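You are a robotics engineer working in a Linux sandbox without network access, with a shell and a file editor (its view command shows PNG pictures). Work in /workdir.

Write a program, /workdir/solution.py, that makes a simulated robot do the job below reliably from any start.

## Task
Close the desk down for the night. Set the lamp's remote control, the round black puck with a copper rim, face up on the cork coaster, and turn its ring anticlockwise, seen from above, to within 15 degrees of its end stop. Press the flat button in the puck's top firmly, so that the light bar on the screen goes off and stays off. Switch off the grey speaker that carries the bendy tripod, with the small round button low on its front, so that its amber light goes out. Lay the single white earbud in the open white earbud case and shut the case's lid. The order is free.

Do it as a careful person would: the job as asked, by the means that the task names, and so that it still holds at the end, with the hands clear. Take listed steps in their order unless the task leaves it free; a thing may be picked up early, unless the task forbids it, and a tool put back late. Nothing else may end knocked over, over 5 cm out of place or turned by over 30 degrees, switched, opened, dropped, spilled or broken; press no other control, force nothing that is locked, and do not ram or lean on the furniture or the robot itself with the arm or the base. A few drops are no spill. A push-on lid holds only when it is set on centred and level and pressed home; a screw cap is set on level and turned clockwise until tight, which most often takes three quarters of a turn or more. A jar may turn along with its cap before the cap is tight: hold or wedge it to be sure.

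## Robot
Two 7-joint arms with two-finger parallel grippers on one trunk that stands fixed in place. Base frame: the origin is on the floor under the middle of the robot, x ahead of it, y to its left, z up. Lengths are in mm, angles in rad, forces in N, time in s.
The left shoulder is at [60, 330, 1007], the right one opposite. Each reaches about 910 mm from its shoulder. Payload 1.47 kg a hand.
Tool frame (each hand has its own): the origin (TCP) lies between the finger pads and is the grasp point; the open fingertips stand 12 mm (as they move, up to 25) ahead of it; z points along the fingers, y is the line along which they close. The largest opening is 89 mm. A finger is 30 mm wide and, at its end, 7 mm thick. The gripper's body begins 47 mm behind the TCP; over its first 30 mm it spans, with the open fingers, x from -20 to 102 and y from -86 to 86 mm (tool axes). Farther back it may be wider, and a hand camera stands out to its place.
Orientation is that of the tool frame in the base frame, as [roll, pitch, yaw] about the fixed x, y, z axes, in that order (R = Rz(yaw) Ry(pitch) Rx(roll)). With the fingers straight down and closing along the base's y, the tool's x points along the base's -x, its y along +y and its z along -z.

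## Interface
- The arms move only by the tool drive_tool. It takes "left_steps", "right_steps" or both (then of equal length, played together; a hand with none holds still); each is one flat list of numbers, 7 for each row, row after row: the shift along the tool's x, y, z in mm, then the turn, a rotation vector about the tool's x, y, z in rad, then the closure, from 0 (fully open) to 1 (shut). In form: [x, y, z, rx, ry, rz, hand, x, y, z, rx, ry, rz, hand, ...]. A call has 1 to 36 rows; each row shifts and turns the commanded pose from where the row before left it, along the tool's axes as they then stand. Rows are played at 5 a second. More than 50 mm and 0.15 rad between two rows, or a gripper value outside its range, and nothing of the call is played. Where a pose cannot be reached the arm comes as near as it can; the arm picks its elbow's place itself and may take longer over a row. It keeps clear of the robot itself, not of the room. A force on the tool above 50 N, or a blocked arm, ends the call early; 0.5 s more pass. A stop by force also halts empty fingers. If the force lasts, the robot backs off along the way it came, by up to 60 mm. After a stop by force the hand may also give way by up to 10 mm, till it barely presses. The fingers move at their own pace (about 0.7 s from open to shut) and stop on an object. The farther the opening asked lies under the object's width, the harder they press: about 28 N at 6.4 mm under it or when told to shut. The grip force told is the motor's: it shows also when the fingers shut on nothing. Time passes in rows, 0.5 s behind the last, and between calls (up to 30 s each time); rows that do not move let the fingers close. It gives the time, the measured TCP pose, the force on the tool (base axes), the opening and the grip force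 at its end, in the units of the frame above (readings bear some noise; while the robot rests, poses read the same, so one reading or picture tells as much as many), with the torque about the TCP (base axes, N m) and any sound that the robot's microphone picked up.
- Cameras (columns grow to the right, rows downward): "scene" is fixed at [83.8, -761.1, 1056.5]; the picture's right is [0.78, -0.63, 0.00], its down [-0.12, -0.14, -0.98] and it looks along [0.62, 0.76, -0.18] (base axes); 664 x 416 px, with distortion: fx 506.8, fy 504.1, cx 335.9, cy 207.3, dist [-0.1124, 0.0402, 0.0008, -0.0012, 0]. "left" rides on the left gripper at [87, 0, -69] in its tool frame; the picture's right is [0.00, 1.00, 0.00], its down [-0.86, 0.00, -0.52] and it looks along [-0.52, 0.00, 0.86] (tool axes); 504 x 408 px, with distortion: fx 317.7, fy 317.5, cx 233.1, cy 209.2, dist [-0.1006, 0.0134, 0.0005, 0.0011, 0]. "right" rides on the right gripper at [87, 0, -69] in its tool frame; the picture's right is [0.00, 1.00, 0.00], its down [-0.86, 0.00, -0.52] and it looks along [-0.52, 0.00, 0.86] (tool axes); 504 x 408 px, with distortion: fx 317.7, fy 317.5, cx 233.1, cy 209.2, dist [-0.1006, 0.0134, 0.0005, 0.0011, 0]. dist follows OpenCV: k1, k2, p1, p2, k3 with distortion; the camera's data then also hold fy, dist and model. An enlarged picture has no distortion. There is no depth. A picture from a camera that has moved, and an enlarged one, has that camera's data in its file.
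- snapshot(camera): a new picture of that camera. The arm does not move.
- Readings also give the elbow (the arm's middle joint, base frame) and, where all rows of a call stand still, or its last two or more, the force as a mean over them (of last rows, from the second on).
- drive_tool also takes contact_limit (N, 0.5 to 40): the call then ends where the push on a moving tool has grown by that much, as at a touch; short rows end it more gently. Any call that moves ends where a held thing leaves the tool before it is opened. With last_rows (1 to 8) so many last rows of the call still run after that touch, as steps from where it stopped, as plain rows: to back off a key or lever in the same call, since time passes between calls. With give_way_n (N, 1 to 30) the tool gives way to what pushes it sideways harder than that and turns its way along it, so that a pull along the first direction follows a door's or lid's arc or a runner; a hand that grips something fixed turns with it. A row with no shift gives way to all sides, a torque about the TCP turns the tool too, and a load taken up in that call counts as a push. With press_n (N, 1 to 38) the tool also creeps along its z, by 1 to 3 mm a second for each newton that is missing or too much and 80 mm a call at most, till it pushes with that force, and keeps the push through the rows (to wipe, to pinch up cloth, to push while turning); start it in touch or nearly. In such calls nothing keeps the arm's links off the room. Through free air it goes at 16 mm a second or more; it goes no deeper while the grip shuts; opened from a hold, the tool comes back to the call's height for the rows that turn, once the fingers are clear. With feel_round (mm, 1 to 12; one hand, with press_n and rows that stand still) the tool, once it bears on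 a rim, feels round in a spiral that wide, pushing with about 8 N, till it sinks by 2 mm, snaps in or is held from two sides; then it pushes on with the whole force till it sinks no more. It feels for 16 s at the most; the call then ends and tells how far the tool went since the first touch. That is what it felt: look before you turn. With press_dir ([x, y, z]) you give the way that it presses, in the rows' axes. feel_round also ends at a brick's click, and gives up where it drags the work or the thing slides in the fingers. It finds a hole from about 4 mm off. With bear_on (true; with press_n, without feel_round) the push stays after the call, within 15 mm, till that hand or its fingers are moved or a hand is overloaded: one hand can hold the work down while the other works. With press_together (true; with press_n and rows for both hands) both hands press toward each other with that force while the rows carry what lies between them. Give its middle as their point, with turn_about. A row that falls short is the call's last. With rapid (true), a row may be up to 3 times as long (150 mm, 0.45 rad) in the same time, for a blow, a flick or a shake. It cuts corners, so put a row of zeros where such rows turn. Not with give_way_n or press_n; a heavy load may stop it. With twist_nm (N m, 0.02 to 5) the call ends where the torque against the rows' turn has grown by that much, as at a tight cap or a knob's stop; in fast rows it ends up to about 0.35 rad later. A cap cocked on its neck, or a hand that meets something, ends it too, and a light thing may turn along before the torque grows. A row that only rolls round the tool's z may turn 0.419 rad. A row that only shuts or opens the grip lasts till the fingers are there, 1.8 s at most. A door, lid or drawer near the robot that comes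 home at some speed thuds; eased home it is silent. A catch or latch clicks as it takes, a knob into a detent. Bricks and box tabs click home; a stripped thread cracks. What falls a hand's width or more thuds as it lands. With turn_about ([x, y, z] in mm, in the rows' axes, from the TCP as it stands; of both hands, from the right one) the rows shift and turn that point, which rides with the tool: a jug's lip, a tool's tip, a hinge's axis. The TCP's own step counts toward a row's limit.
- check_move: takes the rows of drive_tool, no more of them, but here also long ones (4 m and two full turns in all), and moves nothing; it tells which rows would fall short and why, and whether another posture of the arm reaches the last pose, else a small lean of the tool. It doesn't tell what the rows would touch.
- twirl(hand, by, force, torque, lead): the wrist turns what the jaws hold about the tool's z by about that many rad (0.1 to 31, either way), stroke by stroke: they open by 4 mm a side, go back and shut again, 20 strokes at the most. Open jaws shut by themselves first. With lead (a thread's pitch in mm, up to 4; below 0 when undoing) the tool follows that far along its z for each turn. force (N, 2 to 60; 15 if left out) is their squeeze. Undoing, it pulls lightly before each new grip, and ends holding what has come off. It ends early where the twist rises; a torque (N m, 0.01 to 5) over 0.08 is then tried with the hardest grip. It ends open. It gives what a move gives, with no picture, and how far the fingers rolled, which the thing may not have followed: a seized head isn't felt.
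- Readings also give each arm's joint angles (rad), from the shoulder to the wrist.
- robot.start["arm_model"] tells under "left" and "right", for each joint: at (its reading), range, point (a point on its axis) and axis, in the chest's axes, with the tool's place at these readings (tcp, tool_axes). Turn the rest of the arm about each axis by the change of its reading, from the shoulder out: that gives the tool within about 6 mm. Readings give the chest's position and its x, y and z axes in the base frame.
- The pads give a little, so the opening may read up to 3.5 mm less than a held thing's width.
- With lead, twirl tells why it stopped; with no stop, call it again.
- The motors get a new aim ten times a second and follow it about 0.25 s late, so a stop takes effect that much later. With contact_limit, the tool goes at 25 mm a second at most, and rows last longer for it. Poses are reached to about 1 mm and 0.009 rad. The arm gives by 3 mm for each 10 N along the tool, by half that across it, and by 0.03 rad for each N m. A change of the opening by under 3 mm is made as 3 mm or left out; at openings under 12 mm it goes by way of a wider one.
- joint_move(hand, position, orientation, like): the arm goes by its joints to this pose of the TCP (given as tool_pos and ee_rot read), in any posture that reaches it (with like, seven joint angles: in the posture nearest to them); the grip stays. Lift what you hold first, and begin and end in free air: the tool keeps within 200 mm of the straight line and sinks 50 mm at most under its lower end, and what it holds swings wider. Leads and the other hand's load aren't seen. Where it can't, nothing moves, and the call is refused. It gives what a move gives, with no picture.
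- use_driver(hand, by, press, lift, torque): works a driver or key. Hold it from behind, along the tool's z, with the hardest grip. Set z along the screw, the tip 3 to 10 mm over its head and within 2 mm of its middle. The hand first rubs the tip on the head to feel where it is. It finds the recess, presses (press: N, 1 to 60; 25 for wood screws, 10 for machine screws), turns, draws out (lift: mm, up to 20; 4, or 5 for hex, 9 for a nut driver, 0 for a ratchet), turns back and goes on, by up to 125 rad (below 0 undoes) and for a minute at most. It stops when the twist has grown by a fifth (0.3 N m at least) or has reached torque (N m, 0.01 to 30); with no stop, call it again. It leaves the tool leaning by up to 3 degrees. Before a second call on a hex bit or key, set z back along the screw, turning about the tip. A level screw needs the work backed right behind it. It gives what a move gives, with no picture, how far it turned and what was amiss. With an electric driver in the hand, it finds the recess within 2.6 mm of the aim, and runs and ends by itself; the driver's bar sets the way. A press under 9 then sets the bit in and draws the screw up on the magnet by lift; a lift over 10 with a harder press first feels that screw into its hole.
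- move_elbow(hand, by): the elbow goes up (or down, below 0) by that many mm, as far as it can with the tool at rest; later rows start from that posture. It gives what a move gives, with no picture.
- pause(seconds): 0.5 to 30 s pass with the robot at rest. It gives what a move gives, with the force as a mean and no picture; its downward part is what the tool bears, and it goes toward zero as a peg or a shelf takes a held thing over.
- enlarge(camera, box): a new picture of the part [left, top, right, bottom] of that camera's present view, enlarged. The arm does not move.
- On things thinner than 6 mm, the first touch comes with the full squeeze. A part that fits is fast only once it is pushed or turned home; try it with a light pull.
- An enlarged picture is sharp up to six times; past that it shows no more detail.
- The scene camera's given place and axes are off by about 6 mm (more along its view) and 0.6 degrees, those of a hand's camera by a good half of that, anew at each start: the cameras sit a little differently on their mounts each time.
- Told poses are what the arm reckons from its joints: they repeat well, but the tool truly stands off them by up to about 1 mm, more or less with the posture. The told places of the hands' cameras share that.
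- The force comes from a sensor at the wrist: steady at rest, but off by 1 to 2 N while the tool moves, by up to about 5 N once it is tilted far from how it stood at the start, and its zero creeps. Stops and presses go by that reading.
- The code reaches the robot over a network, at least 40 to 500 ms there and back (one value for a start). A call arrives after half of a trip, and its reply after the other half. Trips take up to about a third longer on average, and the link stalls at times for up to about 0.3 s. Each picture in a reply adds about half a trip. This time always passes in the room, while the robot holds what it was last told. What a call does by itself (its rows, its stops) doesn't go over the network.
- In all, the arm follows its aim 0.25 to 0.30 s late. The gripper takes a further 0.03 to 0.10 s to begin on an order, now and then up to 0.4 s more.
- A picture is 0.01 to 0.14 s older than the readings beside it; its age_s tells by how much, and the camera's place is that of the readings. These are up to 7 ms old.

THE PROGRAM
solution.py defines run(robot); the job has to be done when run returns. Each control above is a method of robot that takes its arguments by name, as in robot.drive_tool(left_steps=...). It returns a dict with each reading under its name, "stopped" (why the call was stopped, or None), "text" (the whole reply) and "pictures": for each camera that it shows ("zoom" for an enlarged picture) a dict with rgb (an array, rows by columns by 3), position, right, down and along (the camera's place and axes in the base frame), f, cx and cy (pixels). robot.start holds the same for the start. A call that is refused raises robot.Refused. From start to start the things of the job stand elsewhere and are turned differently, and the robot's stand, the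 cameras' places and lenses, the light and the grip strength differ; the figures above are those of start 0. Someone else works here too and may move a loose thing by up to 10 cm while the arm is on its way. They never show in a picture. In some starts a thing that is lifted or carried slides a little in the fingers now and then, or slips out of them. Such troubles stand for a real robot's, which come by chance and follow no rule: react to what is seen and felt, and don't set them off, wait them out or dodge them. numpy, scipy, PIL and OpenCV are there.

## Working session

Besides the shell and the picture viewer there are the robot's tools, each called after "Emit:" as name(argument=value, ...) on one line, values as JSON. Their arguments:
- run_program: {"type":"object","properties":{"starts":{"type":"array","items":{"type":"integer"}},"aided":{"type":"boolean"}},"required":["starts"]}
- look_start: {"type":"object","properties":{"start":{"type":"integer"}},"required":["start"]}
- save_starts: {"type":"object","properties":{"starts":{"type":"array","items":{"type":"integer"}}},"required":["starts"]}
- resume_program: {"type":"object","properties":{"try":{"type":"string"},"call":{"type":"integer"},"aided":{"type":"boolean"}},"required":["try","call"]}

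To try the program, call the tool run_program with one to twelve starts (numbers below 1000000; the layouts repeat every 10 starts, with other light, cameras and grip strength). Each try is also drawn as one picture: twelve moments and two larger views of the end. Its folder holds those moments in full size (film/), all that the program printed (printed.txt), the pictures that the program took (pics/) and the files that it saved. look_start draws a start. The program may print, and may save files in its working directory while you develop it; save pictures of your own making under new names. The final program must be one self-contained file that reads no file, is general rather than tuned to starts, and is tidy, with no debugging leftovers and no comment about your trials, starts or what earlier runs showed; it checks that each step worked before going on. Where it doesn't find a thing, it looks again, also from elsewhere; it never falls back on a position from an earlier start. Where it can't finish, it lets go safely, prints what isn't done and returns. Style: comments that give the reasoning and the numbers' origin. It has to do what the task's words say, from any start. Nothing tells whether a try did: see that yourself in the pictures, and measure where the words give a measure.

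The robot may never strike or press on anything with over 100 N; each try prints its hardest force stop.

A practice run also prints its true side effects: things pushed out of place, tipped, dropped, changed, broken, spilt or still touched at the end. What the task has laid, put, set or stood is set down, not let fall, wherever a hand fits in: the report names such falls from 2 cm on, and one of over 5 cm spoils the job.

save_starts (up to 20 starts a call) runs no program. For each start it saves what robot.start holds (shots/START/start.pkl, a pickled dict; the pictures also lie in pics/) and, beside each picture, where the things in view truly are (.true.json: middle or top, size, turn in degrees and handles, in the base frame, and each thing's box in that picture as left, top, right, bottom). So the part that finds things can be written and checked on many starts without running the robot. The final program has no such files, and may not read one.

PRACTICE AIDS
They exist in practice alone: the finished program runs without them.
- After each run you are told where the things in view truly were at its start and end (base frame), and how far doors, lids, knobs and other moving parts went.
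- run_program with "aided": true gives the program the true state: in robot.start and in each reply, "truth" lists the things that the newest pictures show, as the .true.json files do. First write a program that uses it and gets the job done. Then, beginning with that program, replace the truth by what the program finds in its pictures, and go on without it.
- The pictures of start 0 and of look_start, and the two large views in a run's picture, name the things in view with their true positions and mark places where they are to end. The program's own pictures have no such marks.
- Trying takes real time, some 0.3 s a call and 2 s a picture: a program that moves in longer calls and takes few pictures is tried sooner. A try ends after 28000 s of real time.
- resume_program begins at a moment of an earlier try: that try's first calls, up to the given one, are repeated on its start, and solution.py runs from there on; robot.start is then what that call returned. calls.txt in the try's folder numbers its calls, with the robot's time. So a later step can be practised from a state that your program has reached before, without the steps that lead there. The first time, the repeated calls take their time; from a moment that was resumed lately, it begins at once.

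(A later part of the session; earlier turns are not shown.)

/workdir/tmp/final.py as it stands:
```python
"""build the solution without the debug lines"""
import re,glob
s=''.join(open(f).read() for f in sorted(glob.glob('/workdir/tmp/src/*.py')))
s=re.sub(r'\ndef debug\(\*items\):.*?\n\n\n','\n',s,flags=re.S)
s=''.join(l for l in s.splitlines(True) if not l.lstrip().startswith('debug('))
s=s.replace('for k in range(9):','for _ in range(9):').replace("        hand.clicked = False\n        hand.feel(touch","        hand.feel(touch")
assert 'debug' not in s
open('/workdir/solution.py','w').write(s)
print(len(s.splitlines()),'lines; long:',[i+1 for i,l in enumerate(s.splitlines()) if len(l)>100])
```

```bash
cd /workdir && python3 tmp/final.py && cut -c1-170 runs/024_start91/debug.txt; echo; grep -n "lid\|HITCH" runs/024_start94/debug.txt
```

```text
1273 lines; long: []
survey 762.55 [earbud case [ 688.5 -372.   763.2] 141 s=0.99] lean[-2.  2.] [earbud [ 647.5 -176.1  763.2] 178 s=0.93] [coaster [671.   20.9 763.2] 0 s=0.94] [puck [647.3
SCENARIO {'first': [(Shape(name='earbud case', solids=[array([[ 2.22000000e+01,  0.00000000e+00,  1.35000000e+01],
       [ 2.20465244e+01,  1.00848868e+01,  1.35000000e+01],
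       [ 2.15848242e+01,  1.47650521e+01,  1.35000000e+01],
       [ 2.08106799e+01,  1.83143305e+01,  1.35000000e+01],
       [ 1.97155663e+01,  2.11644664e+01,  1.35000000e+01],
       [ 1.82837206e+01,  2.34723440e+01,  1.35000000e+01],
       [ 1.64860054e+01,  2.53105243e+01,  1.35000000e+01],
       [ 1.42658996e+01,  2.67164134e+01,  1.35000000e+01],
       [ 1.15011985e+01,  2.77102473e+01,  1.35000000e+01],
       [ 7.85559602e+00,  2.83029705e+01,  1.35000000e+01],
       [ 1.84953372e-08,  2.85000000e+01,  1.35000000e+01],
       [-7.85559602e+00,  2.83029705e+01,  1.35000000e+01],
       [-1.15011985e+01,  2.77102473e+01,  1.35000000e+01],
       [-1.42658996e+01,  2.67164134e+01,  1.35000000e+01],
       [-1.64860054e+01,  2.53105243e+01,  1.35000000e+01],
       [-1.82837206e+01,  2.34723440e+01,  1.35000000e+01],
       [-1.97155663e+01,  2.11644664e+01,  1.35000000e+01],
       [-2.08106799e+01,  1.83143305e+01,  1.35000000e+01],
       [-2.15848242e+01,  1.47650521e+01,  1.35000000e+01],
       [-2.20465244e+01,  1.00848868e+01,  1.35000000e+01],
       [-2.22000000e+01,  3.50050689e-08,  1.35000000e+01],
       [-2.20465244e+01, -1.00848868e+01,  1.35000000e+01],
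       [-2.15848242e+01, -1.47650521e+01,  1.35000000e+01],
       [-2.08106799e+01, -1.83143305e+01,  1.35000000e+01],
       [-1.97155663e+01, -2.11644664e+01,  1.35000000e+01],
       [-1.82837206e+01, -2.34723440e+01,  1.35000000e+01],
       [-1.64860054e+01, -2.53105243e+01,  1.35000000e+01],
       [-1.42658996e+01, -2.67164134e+01,  1.35000000e+01],
       [-1.15011985e+01, -2.77102473e+01,  1.35000000e+01],
       [-7.85559602e+00, -2.83029705e+01,  1.35000000e+01],
       [-3.42176482e-08, -2.85000000e+01,  1.35000000e+01],
       [ 7.85559602e+00, -2.83029705e+01,  1.35000000e+01],
       [ 1.15011985e+01, -2.77102473e+01,  1.35000000e+01],
       [ 1.42658996e+01, -2.67164134e+01,  1.35000000e+01],
       [ 1.64860054e+01, -2.53105243e+01,  1.35000000e+01],
       [ 1.82837206e+01, -2.34723440e+01,  1.35000000e+01],
       [ 1.97155663e+01, -2.11644664e+01,  1.35000000e+01],
       [ 2.08106799e+01, -1.83143305e+01,  1.35000000e+01],
       [ 2.15848242e+01, -1.47650521e+01,  1.35000000e+01],
       [ 2.20465244e+01, -1.00848868e+01,  1.35000000e+01],
       [ 2.07000000e+01,  0.00000000e+00,  7.00000000e+00],
       [ 2.05568944e+01,  9.55410327e+00,  7.00000000e+00],
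       [ 2.01263902e+01,  1.39879441e+01,  7.00000000e+00],
       [ 1.94045529e+01,  1.73504184e+01,  7.00000000e+00],
       [ 1.83834334e+01,  2.00505471e+01,  7.00000000e+00],
       [ 1.70483341e+01,  2.22369575e+01,  7.00000000e+00],
       [ 1.53720861e+01,  2.39783914e+01,  7.00000000e+00],
       [ 1.33019875e+01,  2.53102864e+01,  7.00000000e+00],
       [ 1.07240905e+01,  2.62518133e+01,  7.00000000e+00],
       [ 7.32481251e+00,  2.68133405e+01,  7.00000000e+00],
       [ 1.72456523e-08,  2.70000000e+01,  7.00000000e+00],
       [-7.32481251e+00,  2.68133405e+01,  7.00000000e+00],
       [-1.07240905e+01,  2.62518133e+01,  7.00000000e+00],
       [-1.33019875e+01,  2.53102864e+01,  7.00000000e+00],
       [-1.53720861e+01,  2.39783914e+01,  7.00000000e+00],
       [-1.70483341e+01,  2.22369575e+01,  7.00000000e+00],
       [-1.83834334e+01,  2.00505471e+01,  7.00000000e+00],
       [-1.94045529e+01,  1.73504184e+01,  7.00000000e+00],
       [-2.01263902e+01,  1.39879441e+01,  7.00000000e+00],
       [-2.05568944e+01,  9.55410327e+00,  7.00000000e+00],
       [-2.07000000e+01,  3.31626969e-08,  7.00000000e+00],
       [-2.05568944e+01, -9.55410327e+00,  7.00000000e+00],
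       [-2.01263902e+01, -1.39879441e+01,  7.00000000e+00],
       [-1.94045529e+01, -1.73504184e+01,  7.00000000e+00],
       [-1.83834334e+01, -2.00505471e+01,  7.00000000e+00],
       [-1.70483341e+01, -2.22369575e+01,  7.00000000e+00],
       [-1.53720861e+01, -2.39783914e+01,  7.00000000e+00],
       [-1.33019875e+01, -2.53102864e+01,  7.00000000e+00],
       [-1.07240905e+01, -2.62518133e+01,  7.00000000e+00],
       [-7.32481251e+00, -2.68133405e+01,  7.00000000e+00],
       [-3.19056449e-08, -2.70000000e+01,  7.00000000e+00],
       [ 7.32481251e+00, -2.68133405e+01,  7.00000000e+00],
       [ 1.07240905e+01, -2.62518133e+01,  7.00000000e+00],
       [ 1.33019875e+01, -2.53102864e+01,  7.00000000e+00],
       [ 1.53720861e+01, -2.39783914e+01,  7.00000000e+00],
       [ 1.70483341e+01, -2.22369575e+01,  7.00000000e+00],
       [ 1.83834334e+01, -2.00505471e+01,  7.00000000e+00],
       [ 1.94045529e+01, -1.73504184e+01,  7.00000000e+00],
       [ 2.01263902e+01, -1.39879441e+01,  7.00000000e+00],
       [ 2.05568944e+01, -9.55410327e+00,  7.00000000e+00],
       [ 1.77000000e+01,  0.00000000e+00,  0.00000000e+00],
       [ 1.75776343e+01,  8.49253624e+00,  0.00000000e+00],
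       [ 1.72095220e+01,  1.24337281e+01,  0.00000000e+00],
       [ 1.65922989e+01,  1.54225941e+01,  0.00000000e+00],
       [ 1.57191677e+01,  1.78227086e+01,  0.00000000e+00],
       [ 1.45775610e+01,  1.97661844e+01,  0.00000000e+00],
       [ 1.31442476e+01,  2.13141257e+01,  0.00000000e+00],
       [ 1.13741632e+01,  2.24980323e+01,  0.00000000e+00],
       [ 9.16987447e+00,  2.33349451e+01,  0.00000000e+00],
       [ 6.26324548e+00,  2.38340804e+01,  0.00000000e+00],
       [ 1.47462824e-08,  2.40000000e+01,  0.00000000e+00],
       [-6.26324548e+00,  2.38340804e+01,  0.00000000e+00],
       [-9.16987447e+00,  2.33349451e+01,  0.00000000e+00],
       [-1.13741632e+01,  2.24980323e+01,  0.00000000e+00],
       [-1.31442476e+01,  2.13141257e+01,  0.00000000e+00],
       [-1.45775610e+01,  1.97661844e+01,  0.00000000e+00],
       [-1.57191677e+01,  1.78227086e+01,  0.00000000e+00],
       [-1.65922989e+01,  1.54225941e+01,  0.00000000e+00],
       [-1.72095220e+01,  1.24337281e+01,  0.00000000e+00],
       [-1.75776343e+01,  8.49253624e+00,  0.00000000e+00],
       [-1.77000000e+01,  2.94779528e-08,  0.00000000e+00],
       [-1.75776343e+01, -8.49253624e+00,  0.00000000e+00],
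       [-1.72095220e+01, -1.24337281e+01,  0.00000000e+00],
       [-1.65922989e+01, -1.54225941e+01,  0.00000000e+00],
       [-1.57191677e+01, -1.78227086e+01,  0.00000000e+00],
       [-1.45775610e+01, -1.97661844e+01,  0.00000000e+00],
       [-1.31442476e+01, -2.13141257e+01,  0.00000000e+00],
       [-1.13741632e+01, -2.24980323e+01,  0.00000000e+00],
       [-9.16987447e+00, -2.33349451e+01,  0.00000000e+00],
       [-6.26324548e+00, -2.38340804e+01,  0.00000000e+00],
       [-2.72816384e-08, -2.40000000e+01,  0.00000000e+00],
       [ 6.26324548e+00, -2.38340804e+01,  0.00000000e+00],
       [ 9.16987447e+00, -2.33349451e+01,  0.00000000e+00],
       [ 1.13741632e+01, -2.24980323e+01,  0.00000000e+00],
       [ 1.31442476e+01, -2.13141257e+01,  0.00000000e+00],
       [ 1.45775610e+01, -1.97661844e+01,  0.00000000e+00],
       [ 1.57191677e+01, -1.78227086e+01,  0.00000000e+00],
       [ 1.65922989e+01, -1.54225941e+01,  0.00000000e+00],
       [ 1.72095220e+01, -1.24337281e+01,  0.00000000e+00],
       [ 1.75776343e+01, -8.49253624e+00,  0.00000000e+00]]), array([[-2.99706918e+01,  0.00000000e+00,  5.69764082e+01],
       [-2.99440410e+01,  1.00848868e+01,  5.68252643e+01],
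       [-2.98638676e+01,  1.47650521e+01,  5.63705784e+01],
       [-2.97294389e+01,  1.83143305e+01,  5.56081950e+01],
       [-2.95392744e+01,  2.11644664e+01,  5.45297186e+01],
       [-2.92906370e+01,  2.34723440e+01,  5.31196259e+01],
       [-2.89784670e+01,  2.53105243e+01,  5.13492221e+01],
       [-2.85929497e+01,  2.67164134e+01,  4.91628446e+01],
       [-2.81128644e+01,  2.77102473e+01,  4.64401455e+01],
       [-2.74798122e+01,  2.83029705e+01,  4.28499280e+01],
       [-2.61157022e+01,  2.85000000e+01,  3.51136761e+01],
       [-2.47515923e+01,  2.83029705e+01,  2.73774242e+01],
       [-2.41185401e+01,  2.77102473e+01,  2.37872067e+01],
       [-2.36384548e+01,  2.67164134e+01,  2.10645076e+01],
       [-2.32529374e+01,  2.53105243e+01,  1.88781302e+01],
       [-2.29407675e+01,  2.34723440e+01,  1.71077263e+01],
       [-2.26921301e+01,  2.11644664e+01,  1.56976336e+01],
       [-2.25019656e+01,  1.83143305e+01,  1.46191572e+01],
       [-2.23675368e+01,  1.47650521e+01,  1.38567738e+01],
       [-2.22873634e+01,  1.00848868e+01,  1.34020879e+01],
       [-2.22607127e+01,  3.50050689e-08,  1.32509440e+01],
       [-2.22873634e+01, -1.00848868e+01,  1.34020879e+01],
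       [-2.23675368e+01, -1.47650521e+01,  1.38567738e+01],
       [-2.25019656e+01, -1.83143305e+01,  1.46191572e+01],
       [-2.26921301e+01, -2.11644664e+01,  1.56976336e+01],
       [-2.29407675e+01, -2.34723440e+01,  1.71077263e+01],
       [-2.32529374e+01, -2.53105243e+01,  1.88781302e+01],
       [-2.36384548e+01, -2.67164134e+01,  2.10645076e+01],
       [-2.41185401e+01, -2.77102473e+01,  2.37872067e+01],
       [-2.47515923e+01, -2.83029705e+01,  2.73774242e+01],
       [-2.61157022e+01, -2.85000000e+01,  3.51136761e+01],
       [-2.74798122e+01, -2.83029705e+01,  4.28499280e+01],
       [-2.81128644e+01, -2.77102473e+01,  4.64401455e+01],
       [-2.85929497e+01, -2.67164134e+01,  4.91628446e+01],
       [-2.89784670e+01, -2.53105243e+01,  5.13492221e+01],
       [-2.92906370e+01, -2.34723440e+01,  5.31196259e+01],
       [-2.95392744e+01, -2.11644664e+01,  5.45297186e+01],
       [-2.97294389e+01, -1.83143305e+01,  5.56081950e+01],
       [-2.98638676e+01, -1.47650521e+01,  5.63705784e+01],
       [-2.99440410e+01, -1.00848868e+01,  5.68252643e+01],
       [-3.45992882e+01,  0.00000000e+00,  5.61602618e+01],
       [-3.45726375e+01,  1.00848868e+01,  5.60091178e+01],
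       [-3.44924641e+01,  1.47650521e+01,  5.55544319e+01],
       [-3.43580353e+01,  1.83143305e+01,  5.47920486e+01],
       [-3.41678708e+01,  2.11644664e+01,  5.37135722e+01],
       [-3.39192334e+01,  2.34723440e+01,  5.23034795e+01],
       [-3.36070635e+01,  2.53105243e+01,  5.05330756e+01],
       [-3.32215461e+01,  2.67164134e+01,  4.83466982e+01],
       [-3.27414608e+01,  2.77102473e+01,  4.56239991e+01],
       [-3.21084086e+01,  2.83029705e+01,  4.20337815e+01],
       [-3.07442987e+01,  2.85000000e+01,  3.42975297e+01],
       [-2.93801887e+01,  2.83029705e+01,  2.65612778e+01],
       [-2.87471365e+01,  2.77102473e+01,  2.29710602e+01],
       [-2.82670512e+01,  2.67164134e+01,  2.02483612e+01],
       [-2.78815339e+01,  2.53105243e+01,  1.80619837e+01],
       [-2.75693639e+01,  2.34723440e+01,  1.62915799e+01],
       [-2.73207265e+01,  2.11644664e+01,  1.48814872e+01],
       [-2.71305620e+01,  1.83143305e+01,  1.38030107e+01],
       [-2.69961333e+01,  1.47650521e+01,  1.30406274e+01],
       [-2.69159599e+01,  1.00848868e+01,  1.25859415e+01],
       [-2.68893091e+01,  3.50050689e-08,  1.24347976e+01],
       [-2.69159599e+01, -1.00848868e+01,  1.25859415e+01],
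       [-2.69961333e+01, -1.47650521e+01,  1.30406274e+01],
       [-2.71305620e+01, -1.83143305e+01,  1.38030107e+01],
       [-2.73207265e+01, -2.11644664e+01,  1.48814872e+01],
       [-2.75693639e+01, -2.34723440e+01,  1.62915799e+01],
       [-2.78815339e+01, -2.53105243e+01,  1.80619837e+01],
       [-2.82670512e+01, -2.67164134e+01,  2.02483612e+01],
       [-2.87471365e+01, -2.77102473e+01,  2.29710602e+01],
       [-2.93801887e+01, -2.83029705e+01,  2.65612778e+01],
       [-3.07442987e+01, -2.85000000e+01,  3.42975296e+01],
       [-3.21084086e+01, -2.83029705e+01,  4.20337815e+01],
       [-3.27414608e+01, -2.77102473e+01,  4.56239991e+01],
       [-3.32215461e+01, -2.67164134e+01,  4.83466982e+01],
       [-3.36070635e+01, -2.53105243e+01,  5.05330756e+01],
       [-3.39192334e+01, -2.34723440e+01,  5.23034795e+01],
       [-3.41678708e+01, -2.11644664e+01,  5.37135722e+01],
       [-3.43580353e+01, -1.83143305e+01,  5.47920486e+01],
       [-3.44924641e+01, -1.47650521e+01,  5.55544319e+01],
       [-3.45726375e+01, -1.00848868e+01,  5.60091178e+01],
       [-3.78960210e+01,  0.00000000e+00,  5.18218804e+01],
       [-3.78738120e+01,  8.77562078e+00,  5.16959271e+01],
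       [-3.78070008e+01,  1.28481857e+01,  5.13170222e+01],
       [-3.76949769e+01,  1.59366806e+01,  5.06817027e+01],
       [-3.75365065e+01,  1.84167988e+01,  4.97829724e+01],
       [-3.73293087e+01,  2.04250572e+01,  4.86078951e+01],
       [-3.70691670e+01,  2.20245966e+01,  4.71325586e+01],
       [-3.67479026e+01,  2.32479668e+01,  4.53105774e+01],
       [-3.63478315e+01,  2.41127766e+01,  4.30416615e+01],
       [-3.58202880e+01,  2.46285498e+01,  4.00498135e+01],
       [-3.46835297e+01,  2.48000000e+01,  3.36029370e+01],
       [-3.35467714e+01,  2.46285498e+01,  2.71560604e+01],
       [-3.30192279e+01,  2.41127766e+01,  2.41642124e+01],
       [-3.26191568e+01,  2.32479668e+01,  2.18952965e+01],
       [-3.22978924e+01,  2.20245966e+01,  2.00733153e+01],
       [-3.20377507e+01,  2.04250572e+01,  1.85979788e+01],
       [-3.18305529e+01,  1.84167988e+01,  1.74229015e+01],
       [-3.16720825e+01,  1.59366806e+01,  1.65241712e+01],
       [-3.15600585e+01,  1.28481857e+01,  1.58888517e+01],
       [-3.14932474e+01,  8.77562078e+00,  1.55099468e+01],
       [-3.14710384e+01,  3.04605512e-08,  1.53839935e+01],
       [-3.14932474e+01, -8.77562078e+00,  1.55099468e+01],
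       [-3.15600585e+01, -1.28481857e+01,  1.58888517e+01],
       [-3.16720825e+01, -1.59366806e+01,  1.65241712e+01],
       [-3.18305529e+01, -1.84167988e+01,  1.74229015e+01],
       [-3.20377507e+01, -2.04250572e+01,  1.85979788e+01],
       [-3.22978924e+01, -2.20245966e+01,  2.00733153e+01],
       [-3.26191568e+01, -2.32479668e+01,  2.18952965e+01],
       [-3.30192279e+01, -2.41127766e+01,  2.41642124e+01],
       [-3.35467714e+01, -2.46285498e+01,  2.71560604e+01],
       [-3.46835297e+01, -2.48000000e+01,  3.36029369e+01],
       [-3.58202880e+01, -2.46285498e+01,  4.00498135e+01],
       [-3.63478315e+01, -2.41127766e+01,  4.30416615e+01],
       [-3.67479026e+01, -2.32479668e+01,  4.53105774e+01],
       [-3.70691670e+01, -2.20245966e+01,  4.71325586e+01],
       [-3.73293087e+01, -2.04250572e+01,  4.86078951e+01],
       [-3.75365065e+01, -1.84167988e+01,  4.97829724e+01],
       [-3.76949769e+01, -1.59366806e+01,  5.06817027e+01],
       [-3.78070008e+01, -1.28481857e+01,  5.13170222e+01],
       [-3.78738120e+01, -8.77562078e+00,  5.16959271e+01]])], channel=2, contrast=0.4, level=13.5, radius=48, turns=24, play=0.3141592653589793), (62, 15)), (Shape(name=
       [-2.53288928e+00,  9.44689515e-01,  7.36860279e-01],
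       [-2.92250093e+00,  1.82500000e+00,  7.36860279e-01],
       [-3.54228355e+00,  2.58093975e+00,  7.36860279e-01],
       [-4.35000000e+00,  3.16099272e+00,  7.36860279e-01],
       [-5.29060572e+00,  3.52562927e+00,  7.36860279e-01],
< truncated lines 247-264 >
...4689515e-01,  7.36860279e-01],
       [-3.24853344e-01,  0.00000000e+00,  1.96466815e+00],
       [-5.28451529e-01,  1.44734831e+00,  1.96466815e+00],
       [-1.12537120e+00,  2.79606222e+00,  1.96466815e+00],
       [-2.07493328e+00,  3.95422911e+00,  1.96466815e+00],
       [-3.31242667e+00,  4.84292182e+00,  1.96466815e+00],
       [-4.75351825e+00,  5.40157742e+00,  1.96466815e+00],
       [-6.30000000e+00,  5.59212443e+00,  1.96466815e+00],
       [-7.84648175e+00,  5.40157742e+00,  1.96466815e+00],
       [-9.28757333e+00,  4.84292182e+00,  1.96466815e+00],
       [-1.05250667e+01,  3.95422911e+00,  1.96466815e+00],
       [-1.14746288e+01,  2.79606222e+00,  1.96466815e+00],
       [-1.20715485e+01,  1.44734831e+00,  1.96466815e+00],
       [-1.22751467e+01,  6.84837729e-16,  1.96466815e+00],
       [-1.20715485e+01, -1.44734831e+00,  1.96466815e+00],
       [-1.14746288e+01, -2.79606222e+00,  1.96466815e+00],
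       [-1.05250667e+01, -3.95422911e+00,  1.96466815e+00],
       [-9.28757333e+00, -4.84292182e+00,  1.96466815e+00],
       [-7.84648175e+00, -5.40157742e+00,  1.96466815e+00],
       [-6.30000000e+00, -5.59212443e+00,  1.96466815e+00],
       [-4.75351825e+00, -5.40157742e+00,  1.96466815e+00],
       [-3.31242667e+00, -4.84292182e+00,  1.96466815e+00],
       [-2.07493328e+00, -3.95422911e+00,  1.96466815e+00],
       [-1.12537120e+00, -2.79606222e+00,  1.96466815e+00],
       [-5.28451529e-01, -1.44734831e+00,  1.96466815e+00],
       [ 1.02960244e+00,  0.00000000e+00,  3.61888921e+00],
       [ 7.79852295e-01,  1.77543553e+00,  3.61888921e+00],
       [ 4.76219145e-02,  3.42987807e+00,  3.61888921e+00],
       [-1.11718841e+00,  4.85058008e+00,  3.61888921e+00],
       [-2.63519878e+00,  5.94072307e+00,  3.61888921e+00],
       [-4.40295929e+00,  6.62601561e+00,  3.61888921e+00],
       [-6.30000000e+00,  6.85975613e+00,  3.61888921e+00],
       [-8.19704071e+00,  6.62601561e+00,  3.61888921e+00],
       [-9.96480122e+00,  5.94072307e+00,  3.61888921e+00],
       [-1.14828116e+01,  4.85058008e+00,  3.61888921e+00],
       [-1.26476219e+01,  3.42987807e+00,  3.61888921e+00],
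       [-1.33798523e+01,  1.77543553e+00,  3.61888921e+00],
       [-1.36296024e+01,  8.40077839e-16,  3.61888921e+00],
       [-1.33798523e+01, -1.77543553e+00,  3.61888921e+00],
       [-1.26476219e+01, -3.42987807e+00,  3.61888921e+00],
       [-1.14828116e+01, -4.85058008e+00,  3.61888921e+00],
       [-9.96480122e+00, -5.94072307e+00,  3.61888921e+00],
       [-8.19704071e+00, -6.62601561e+00,  3.61888921e+00],
       [-6.30000000e+00, -6.85975613e+00,  3.61888921e+00],
       [-4.40295929e+00, -6.62601561e+00,  3.61888921e+00],
       [-2.63519878e+00, -5.94072307e+00,  3.61888921e+00],
       [-1.11718841e+00, -4.85058008e+00,  3.61888921e+00],
       [ 4.76219145e-02, -3.42987807e+00,  3.61888921e+00],
       [ 7.79852295e-01, -1.77543553e+00,  3.61888921e+00],
       [ 1.50000000e+00,  0.00000000e+00,  5.50000000e+00],
       [ 1.23422145e+00,  1.88937903e+00,  5.50000000e+00],
       [ 4.54998150e-01,  3.65000000e+00,  5.50000000e+00],
       [-7.84567107e-01,  5.16187950e+00,  5.50000000e+00],
       [-2.40000000e+00,  6.32198545e+00,  5.50000000e+00],
       [-4.28121145e+00,  7.05125853e+00,  5.50000000e+00],
       [-6.30000000e+00,  7.30000000e+00,  5.50000000e+00],
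       [-8.31878855e+00,  7.05125853e+00,  5.50000000e+00],
       [-1.02000000e+01,  6.32198545e+00,  5.50000000e+00],
       [-1.18154329e+01,  5.16187950e+00,  5.50000000e+00],
       [-1.30549981e+01,  3.65000000e+00,  5.50000000e+00],
       [-1.38342214e+01,  1.88937903e+00,  5.50000000e+00],
       [-1.41000000e+01,  8.93992163e-16,  5.50000000e+00],
       [-1.38342214e+01, -1.88937903e+00,  5.50000000e+00],
       [-1.30549981e+01, -3.65000000e+00,  5.50000000e+00],
       [-1.18154329e+01, -5.16187950e+00,  5.50000000e+00],
       [-1.02000000e+01, -6.32198545e+00,  5.50000000e+00],
       [-8.31878855e+00, -7.05125853e+00,  5.50000000e+00],
       [-6.30000000e+00, -7.30000000e+00,  5.50000000e+00],
       [-4.28121145e+00, -7.05125853e+00,  5.50000000e+00],
       [-2.40000000e+00, -6.32198545e+00,  5.50000000e+00],
       [-7.84567107e-01, -5.16187950e+00,  5.50000000e+00],
       [ 4.54998150e-01, -3.65000000e+00,  5.50000000e+00],
       [ 1.23422145e+00, -1.88937903e+00,  5.50000000e+00],
       [ 1.02960244e+00,  0.00000000e+00,  7.38111079e+00],
       [ 7.79852295e-01,  1.77543553e+00,  7.38111079e+00],
       [ 4.76219145e-02,  3.42987807e+00,  7.38111079e+00],
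       [-1.11718841e+00,  4.85058008e+00,  7.38111079e+00],
       [-2.63519878e+00,  5.94072307e+00,  7.38111079e+00],
       [-4.40295929e+00,  6.62601561e+00,  7.38111079e+00],
       [-6.30000000e+00,  6.85975613e+00,  7.38111079e+00],
       [-8.19704071e+00,  6.62601561e+00,  7.38111079e+00],
       [-9.96480122e+00,  5.94072307e+00,  7.38111079e+00],
       [-1.14828116e+01,  4.85058008e+00,  7.38111079e+00],
       [-1.26476219e+01,  3.42987807e+00,  7.38111079e+00],
       [-1.33798523e+01,  1.77543553e+00,  7.38111079e+00],
       [-1.36296024e+01,  8.40077839e-16,  7.38111079e+00],
       [-1.33798523e+01, -1.77543553e+00,  7.38111079e+00],
       [-1.26476219e+01, -3.42987807e+00,  7.38111079e+00],
       [-1.14828116e+01, -4.85058008e+00,  7.38111079e+00],
       [-9.96480122e+00, -5.94072307e+00,  7.38111079e+00],
       [-8.19704071e+00, -6.62601561e+00,  7.38111079e+00],
       [-6.30000000e+00, -6.85975613e+00,  7.38111079e+00],
       [-4.40295929e+00, -6.62601561e+00,  7.38111079e+00],
       [-2.63519878e+00, -5.94072307e+00,  7.38111079e+00],
       [-1.11718841e+00, -4.85058008e+00,  7.38111079e+00],
       [ 4.76219145e-02, -3.42987807e+00,  7.38111079e+00],
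       [ 7.79852295e-01, -1.77543553e+00,  7.38111079e+00],
       [-3.24853344e-01,  0.00000000e+00,  9.03533185e+00],
       [-5.28451529e-01,  1.44734831e+00,  9.03533185e+00],
       [-1.12537120e+00,  2.79606222e+00,  9.03533185e+00],
       [-2.07493328e+00,  3.95422911e+00,  9.03533185e+00],
       [-3.31242667e+00,  4.84292182e+00,  9.03533185e+00],
       [-4.75351825e+00,  5.40157742e+00,  9.03533185e+00],
       [-6.30000000e+00,  5.59212443e+00,  9.03533185e+00],
       [-7.84648175e+00,  5.40157742e+00,  9.03533185e+00],
       [-9.28757333e+00,  4.84292182e+00,  9.03533185e+00],
       [-1.05250667e+01,  3.95422911e+00,  9.03533185e+00],
       [-1.14746288e+01,  2.79606222e+00,  9.03533185e+00],
       [-1.20715485e+01,  1.44734831e+00,  9.03533185e+00],
       [-1.22751467e+01,  6.84837729e-16,  9.03533185e+00],
       [-1.20715485e+01, -1.44734831e+00,  9.03533185e+00],
       [-1.14746288e+01, -2.79606222e+00,  9.03533185e+00],
       [-1.05250667e+01, -3.95422911e+00,  9.03533185e+00],
       [-9.28757333e+00, -4.84292182e+00,  9.03533185e+00],
       [-7.84648175e+00, -5.40157742e+00,  9.03533185e+00],
       [-6.30000000e+00, -5.59212443e+00,  9.03533185e+00],
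       [-4.75351825e+00, -5.40157742e+00,  9.03533185e+00],
       [-3.31242667e+00, -4.84292182e+00,  9.03533185e+00],
       [-2.07493328e+00, -3.95422911e+00,  9.03533185e+00],
       [-1.12537120e+00, -2.79606222e+00,  9.03533185e+00],
       [-5.28451529e-01, -1.44734831e+00,  9.03533185e+00],
       [-2.40000000e+00,  0.00000000e+00,  1.02631397e+01],
       [-2.53288928e+00,  9.44689515e-01,  1.02631397e+01],
       [-2.92250093e+00,  1.82500000e+00,  1.02631397e+01],
       [-3.54228355e+00,  2.58093975e+00,  1.02631397e+01],
       [-4.35000000e+00,  3.16099272e+00,  1.02631397e+01],
       [-5.29060572e+00,  3.52562927e+00,  1.02631397e+01],
       [-6.30000000e+00,  3.65000000e+00,  1.02631397e+01],
       [-7.30939428e+00,  3.52562927e+00,  1.02631397e+01],
       [-8.25000000e+00,  3.16099272e+00,  1.02631397e+01],
       [-9.05771645e+00,  2.58093975e+00,  1.02631397e+01],
       [-9.67749907e+00,  1.82500000e+00,  1.02631397e+01],
       [-1.00671107e+01,  9.44689515e-01,  1.02631397e+01],
       [-1.02000000e+01,  4.46996082e-16,  1.02631397e+01],
       [-1.00671107e+01, -9.44689515e-01,  1.02631397e+01],
       [-9.67749907e+00, -1.82500000e+00,  1.02631397e+01],
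       [-9.05771645e+00, -2.58093975e+00,  1.02631397e+01],
       [-8.25000000e+00, -3.16099272e+00,  1.02631397e+01],
       [-7.30939428e+00, -3.52562927e+00,  1.02631397e+01],
       [-6.30000000e+00, -3.65000000e+00,  1.02631397e+01],
       [-5.29060572e+00, -3.52562927e+00,  1.02631397e+01],
       [-4.35000000e+00, -3.16099272e+00,  1.02631397e+01],
       [-3.54228355e+00, -2.58093975e+00,  1.02631397e+01],
       [-2.92250093e+00, -1.82500000e+00,  1.02631397e+01],
       [-2.53288928e+00, -9.44689515e-01,  1.02631397e+01],
       [-4.94554421e+00,  0.00000000e+00,  1.09164426e+01],
       [-4.99169618e+00,  3.28087225e-01,  1.09164426e+01],
       [-5.12700688e+00,  6.33815848e-01,  1.09164426e+01],
       [-5.34225513e+00,  8.96350969e-01,  1.09164426e+01],
       [-5.62277211e+00,  1.09780125e+00,  1.09164426e+01],
       [-5.94944105e+00,  1.22443819e+00,  1.09164426e+01],
       [-6.30000000e+00,  1.26763170e+00,  1.09164426e+01],
       [-6.65055895e+00,  1.22443819e+00,  1.09164426e+01],
       [-6.97722789e+00,  1.09780125e+00,  1.09164426e+01],
       [-7.25774487e+00,  8.96350969e-01,  1.09164426e+01],
       [-7.47299312e+00,  6.33815848e-01,  1.09164426e+01],
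       [-7.60830382e+00,  3.28087225e-01,  1.09164426e+01],
       [-7.65445579e+00,  1.55240110e-16,  1.09164426e+01],
       [-7.60830382e+00, -3.28087225e-01,  1.09164426e+01],
       [-7.47299312e+00, -6.33815848e-01,  1.09164426e+01],
       [-7.25774487e+00, -8.96350969e-01,  1.09164426e+01],
       [-6.97722789e+00, -1.09780125e+00,  1.09164426e+01],
       [-6.65055895e+00, -1.22443819e+00,  1.09164426e+01],
       [-6.30000000e+00, -1.26763170e+00,  1.09164426e+01],
       [-5.94944105e+00, -1.22443819e+00,  1.09164426e+01],
       [-5.62277211e+00, -1.09780125e+00,  1.09164426e+01],
       [-5.34225513e+00, -8.96350969e-01,  1.09164426e+01],
       [-5.12700688e+00, -6.33815848e-01,  1.09164426e+01],
       [-4.99169618e+00, -3.28087225e-01,  1.09164426e+01]]), array([[-2.00000000e+00,  0.00000000e+00,  7.80000000e+00],
       [-2.00000000e+00,  1.40000000e+00,  7.42487113e+00],
       [-2.00000000e+00,  2.42487113e+00,  6.40000000e+00],
       [-2.00000000e+00,  2.80000000e+00,  5.00000000e+00],
       [-2.00000000e+00,  2.42487113e+00,  3.60000000e+00],
       [-2.00000000e+00,  1.40000000e+00,  2.57512887e+00],
       [-2.00000000e+00,  3.42901104e-16,  2.20000000e+00],
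       [-2.00000000e+00, -1.40000000e+00,  2.57512887e+00],
       [-2.00000000e+00, -2.42487113e+00,  3.60000000e+00],
       [-2.00000000e+00, -2.80000000e+00,  5.00000000e+00],
       [-2.00000000e+00, -2.42487113e+00,  6.40000000e+00],
       [-2.00000000e+00, -1.40000000e+00,  7.42487113e+00],
       [ 1.43000000e+01,  0.00000000e+00,  7.80000000e+00],
       [ 1.43000000e+01,  1.40000000e+00,  7.42487113e+00],
       [ 1.43000000e+01,  2.42487113e+00,  6.40000000e+00],
       [ 1.43000000e+01,  2.80000000e+00,  5.00000000e+00],
       [ 1.43000000e+01,  2.42487113e+00,  3.60000000e+00],
       [ 1.43000000e+01,  1.40000000e+00,  2.57512887e+00],
       [ 1.43000000e+01,  3.42901104e-16,  2.20000000e+00],
       [ 1.43000000e+01, -1.40000000e+00,  2.57512887e+00],
       [ 1.43000000e+01, -2.42487113e+00,  3.60000000e+00],
       [ 1.43000000e+01, -2.80000000e+00,  5.00000000e+00],
       [ 1.43000000e+01, -2.42487113e+00,  6.40000000e+00],
       [ 1.43000000e+01, -1.40000000e+00,  7.42487113e+00]])], channel=2, contrast=0.4, level=5.5, radius=16, turns=18, play=0), (120, 15))]}
inspect [earbud case [ 690.4 -373.   759.5] 140 s=0.99] lean[-0.  0.]
>>> moving earbud case [62. 15.  0.]
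set down [ 749.6 -355.3  785.2] 54.8 stopped in row 9 (right hand): the force on the tool changed by as much as was asked; the commanded pose now lies on the row's line, 
inspect [earbud [ 647.  -176.   762.5] -180 s=0.91]
>>> moving earbud [120.  15.   0.]
still there [earbud [ 646.8 -176.3  762.5] 179 s=0.91] 0.36
take earbud 13.9 [ 648.7 -176.   789. ]
carried 13.9 None [ 766.2 -161.6  806.6]
set down [ 765.7 -161.   791.1] 13.9 stopped in row 15 (right hand): the force on the tool changed by as much as was asked; the commanded pose now lies on the row's line,
inspect [earbud case [ 752.3 -357.2  759.5] 139 s=0.99] lean[-1.  0.]
in tray
inspect [earbud [ 767.5 -160.   762.5] -179 s=0.96]
route 30 [[767.0, -161.0], [764.0, -200.0], [761.0, -254.0], [756.0, -309.0], [752.0, -357.0]] [ 751.67 -356.64  809.21] -179.25 319.23
still there [earbud [ 767.6 -159.9  762.5] -179 s=0.96] 0.13
take earbud 13.9 [ 766.5 -160.9  791.4]
carried 13.9 None [ 766.7 -160.6  808.8]
faint 0 1.0 1.0
carried 13.9 None [ 757.8 -286.   809. ]
faint 12 0.92 0.75
carried 13.9 None [ 752.  -357.   810.1]
faint 30 1.0 0.97
set down [ 752.2 -356.7  793.9] 13.9 stopped in row 13 (right hand): the force on the tool changed by as much as was asked; the commanded pose now lies on the row's line,
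inspect [earbud case [ 752.3 -357.4  759.5] 139 s=0.99] lean[-1.  0.]
in tray [earbud [ 753.7 -358.   762.5] -42 s=0.85] 9.61 6.29
still there [earbud case [ 751.9 -356.9  759.5] 138 s=0.99] lean[-2.  2.] 0.67
lid True True 26.77 0.12
inspect [shut case [ 751.2 -356.1  759.5] 138 s=0.97]
speaker [speaker [ 867.8 -367.2  920.5] -16 s=0.90] True
braced [-3.99  2.56  1.04]
pressed 4 True
speaker [speaker [ 869.8 -365.2  918.8] -15 s=0.91] False
inspect [puck [647.3 -81.  762.5] 0 s=0.98]
inspect [coaster [670.7  20.5 762.5] 0 s=0.96]
still there [puck [647.2 -80.7 762.5] 0 s=0.94] 0.33
take puck 71.9 [646.5 -81.7 799.8]
carried 71.9 None [669.4  20.4 824.5]
set down [671.6  20.5 805.7] 71.9 stopped in row 16 (right hand): the force on the tool changed by as much as was asked; the commanded pose now lies on the row's line, as
inspect [puck [672.7  20.4 768.5] 0 s=0.97]
inspect [coaster [670.4  20.1 762.5] 0 s=0.91]
inspect [puck [672.8  20.5 768.5] 0 s=0.97]
ring travel 149.61
still there [puck [672.8  20.3 768.5] 0 s=0.95] 0.21
take puck 72.3 [672.8  20.2 804.7]
inspect [puck [675.   21.4 768.5] 0 s=0.98]
ring travel 0.42
streak None
inspect [puck [675.   21.5 768.5] 0 s=0.98]
still there [puck [674.9  21.6 768.5] 0 s=0.96] 0.2
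button True [ 0.84  0.29 -1.25]
streak 126.19
speaker [speaker [ 867.6 -365.6  919.9] -15 s=0.92] False
inspect [puck [675.9  22.3 768.5] 0 s=0.99]
inspect [coaster [672.1  20.8 762.5] 0 s=0.90]
inspect [puck [676.1  22.1 768.5] 0 s=0.99]
ring travel 0.14
streak 126.19

2:SCENARIO {'first': [(Shape(name='earbud case', solids=[array([[ 2.22000000e+01,  0.00000000e+00,  1.35000000e+01],
240:       [-3.78738120e+01, -8.77562078e+00,  5.16959271e+01]])], channel=2, contrast=0.4, level=13.5, radius=48, turns=24, play=0.3141592653589793), (42, 18)), (Shape(name='earbud', solids=[array([[-2.40000000e+00,  0.00000000e+00,  7.36860279e-01],
480:lid True True 23.56 0.17
```

View /workdir/runs/024_start91/film.png

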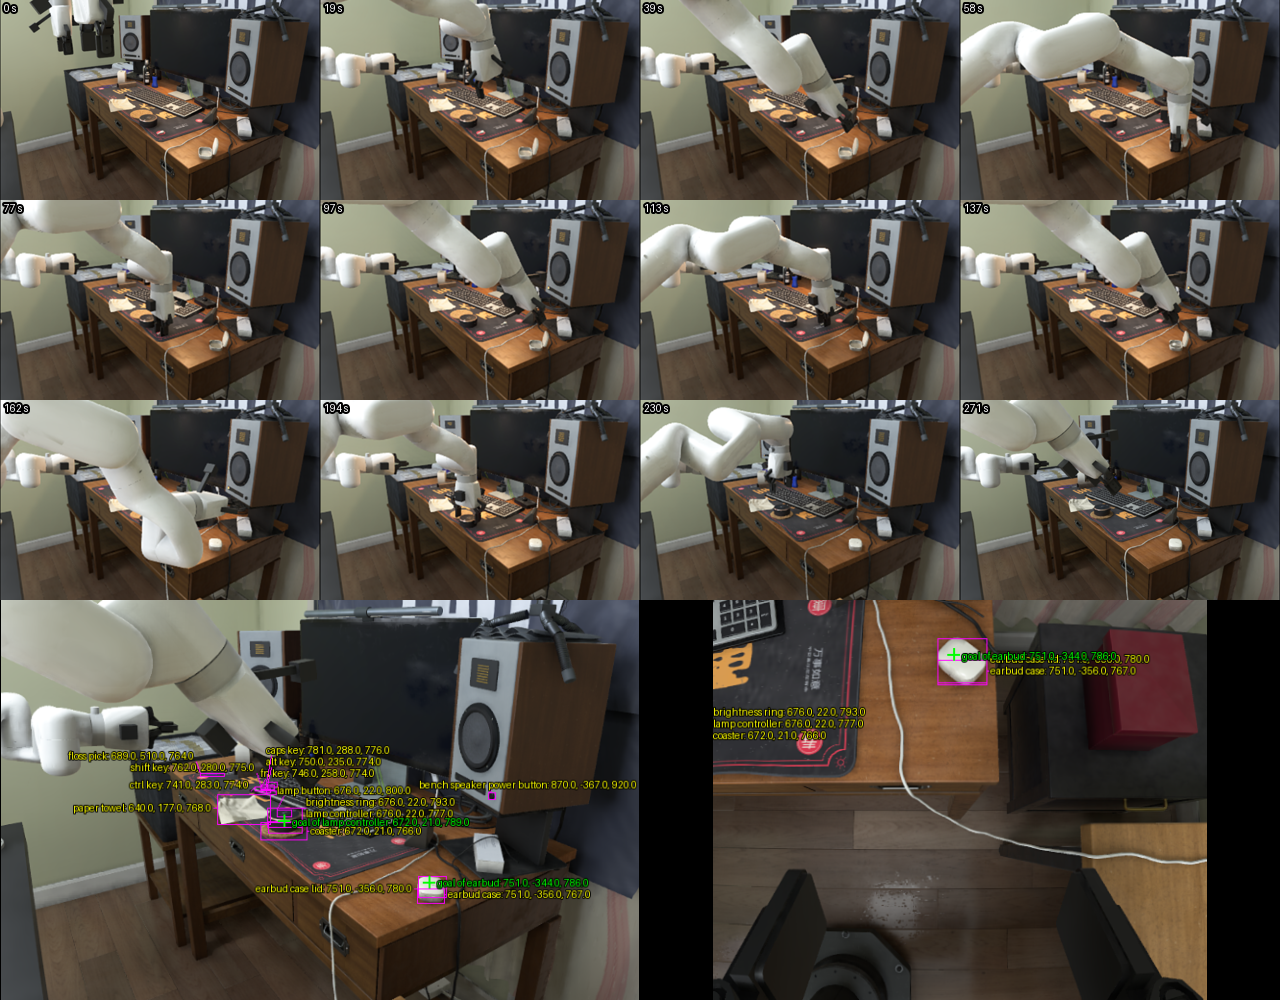

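```bash
cd /workdir && cat tmp/final.py && python3 tmp/final.py && python3 -m py_compile solution.py && grep -n -i "debug\|open(\|truth\|start 0\|trial\|earlier run\|harness\|pickle\|print(" solution.py; python3 -m pyflakes solution.py 2>&1 | head; diff <(cat tmp/sol.py) solution.py | cut -c1-140; cp solution.py tmp/final_v4.py
```

```text
"""build the solution without the debug lines"""
import re,glob
s=''.join(open(f).read() for f in sorted(glob.glob('/workdir/tmp/src/*.py')))
s=re.sub(r'\ndef debug\(\*items\):.*?\n\n\n','\n',s,flags=re.S)
s=''.join(l for l in s.splitlines(True) if not l.lstrip().startswith('debug('))
s=s.replace('for k in range(9):','for _ in range(9):').replace("        hand.clicked = False\n        hand.feel(touch","        hand.feel(touch")
assert 'debug' not in s
open('/workdir/solution.py','w').write(s)
print(len(s.splitlines()),'lines; long:',[i+1 for i,l in enumerate(s.splitlines()) if len(l)>100])
1273 lines; long: []
972:            self.push_into_the_open(bud)
991:    def push_into_the_open(self, bud):
1257:        print(f'Nothing is done: {reason}.')
1271:            print(f'Not done: {name} ({reason}).')
1273:        print('The desk is closed down.')
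python3.13: No module named pyflakes
441d440
<     debug('faint', len(changes), max(shares), float(np.median(shares)))
723d721
<                     debug('HITCH', reason)
763d760
<         debug('still there', again, gap(again.position, over.position))
783d779
<         debug('take', found.shape.name, hand.width, hand.position)
792d787
<         debug('carried', hand.width, hand.stopped, hand.position)
801d795
<         debug('set down', hand.position, hand.width, hand.stopped)
860d853
<         debug('survey', self.mat, *self.known.values())
921d913
<         debug('inspect', found)
971d962
<         debug('in tray', *[x for bud in buds if bud.score > 0.45 for x in (bud, *[tray_room(case, s) for s in bud.solids()])])
985d975
<         debug('route', len(route), [np.round(p[:2]).tolist() for p, _ in route[::max(1, len(route) // 4)]], route[-1][0], heading / DEG, r
1022d1011
<                 debug('nudge', path[0], end, heading / DEG)
1130d1118
<         debug('lid', hand.clicked, touched, top, hand.lean(start))
1144d1131
<         debug('speaker', speaker, speaker_lit(view, speaker))
1171d1157
<             debug('braced', (hand.position + edge - speaker.position) @ np.c_[inward, left, UP])
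1175c1161
<             for k in range(9):
---
>             for _ in range(9):
1179d1164
<             debug('pressed', k, hand.clicked)
1227d1211
<         debug('ring travel', travel and travel / DEG)
1252d1235
<         debug('streak', self.lit_bar and dark_streak(self.lit_bar, self.watcher.look()))
1263d1245
<         hand.clicked = False
1265d1246
<         debug('button', hand.clicked, hand.position - touch)
1270,1278d1250
< 
< 
< def debug(*items):
<     def short(x):
<         if isinstance(x, Found):
<             return f'[{x.shape.name} {np.round(x.position, 1)} {x.yaw / DEG:.0f} s={x.score:.2f}]' + (f' lean{np.round(x.lean / DEG)}' if 
<         return np.round(x, 2) if isinstance(x, (np.ndarray, float)) else x
<     with open('debug.txt', 'a') as f:
<         print(*map(short, items), file=f)
```

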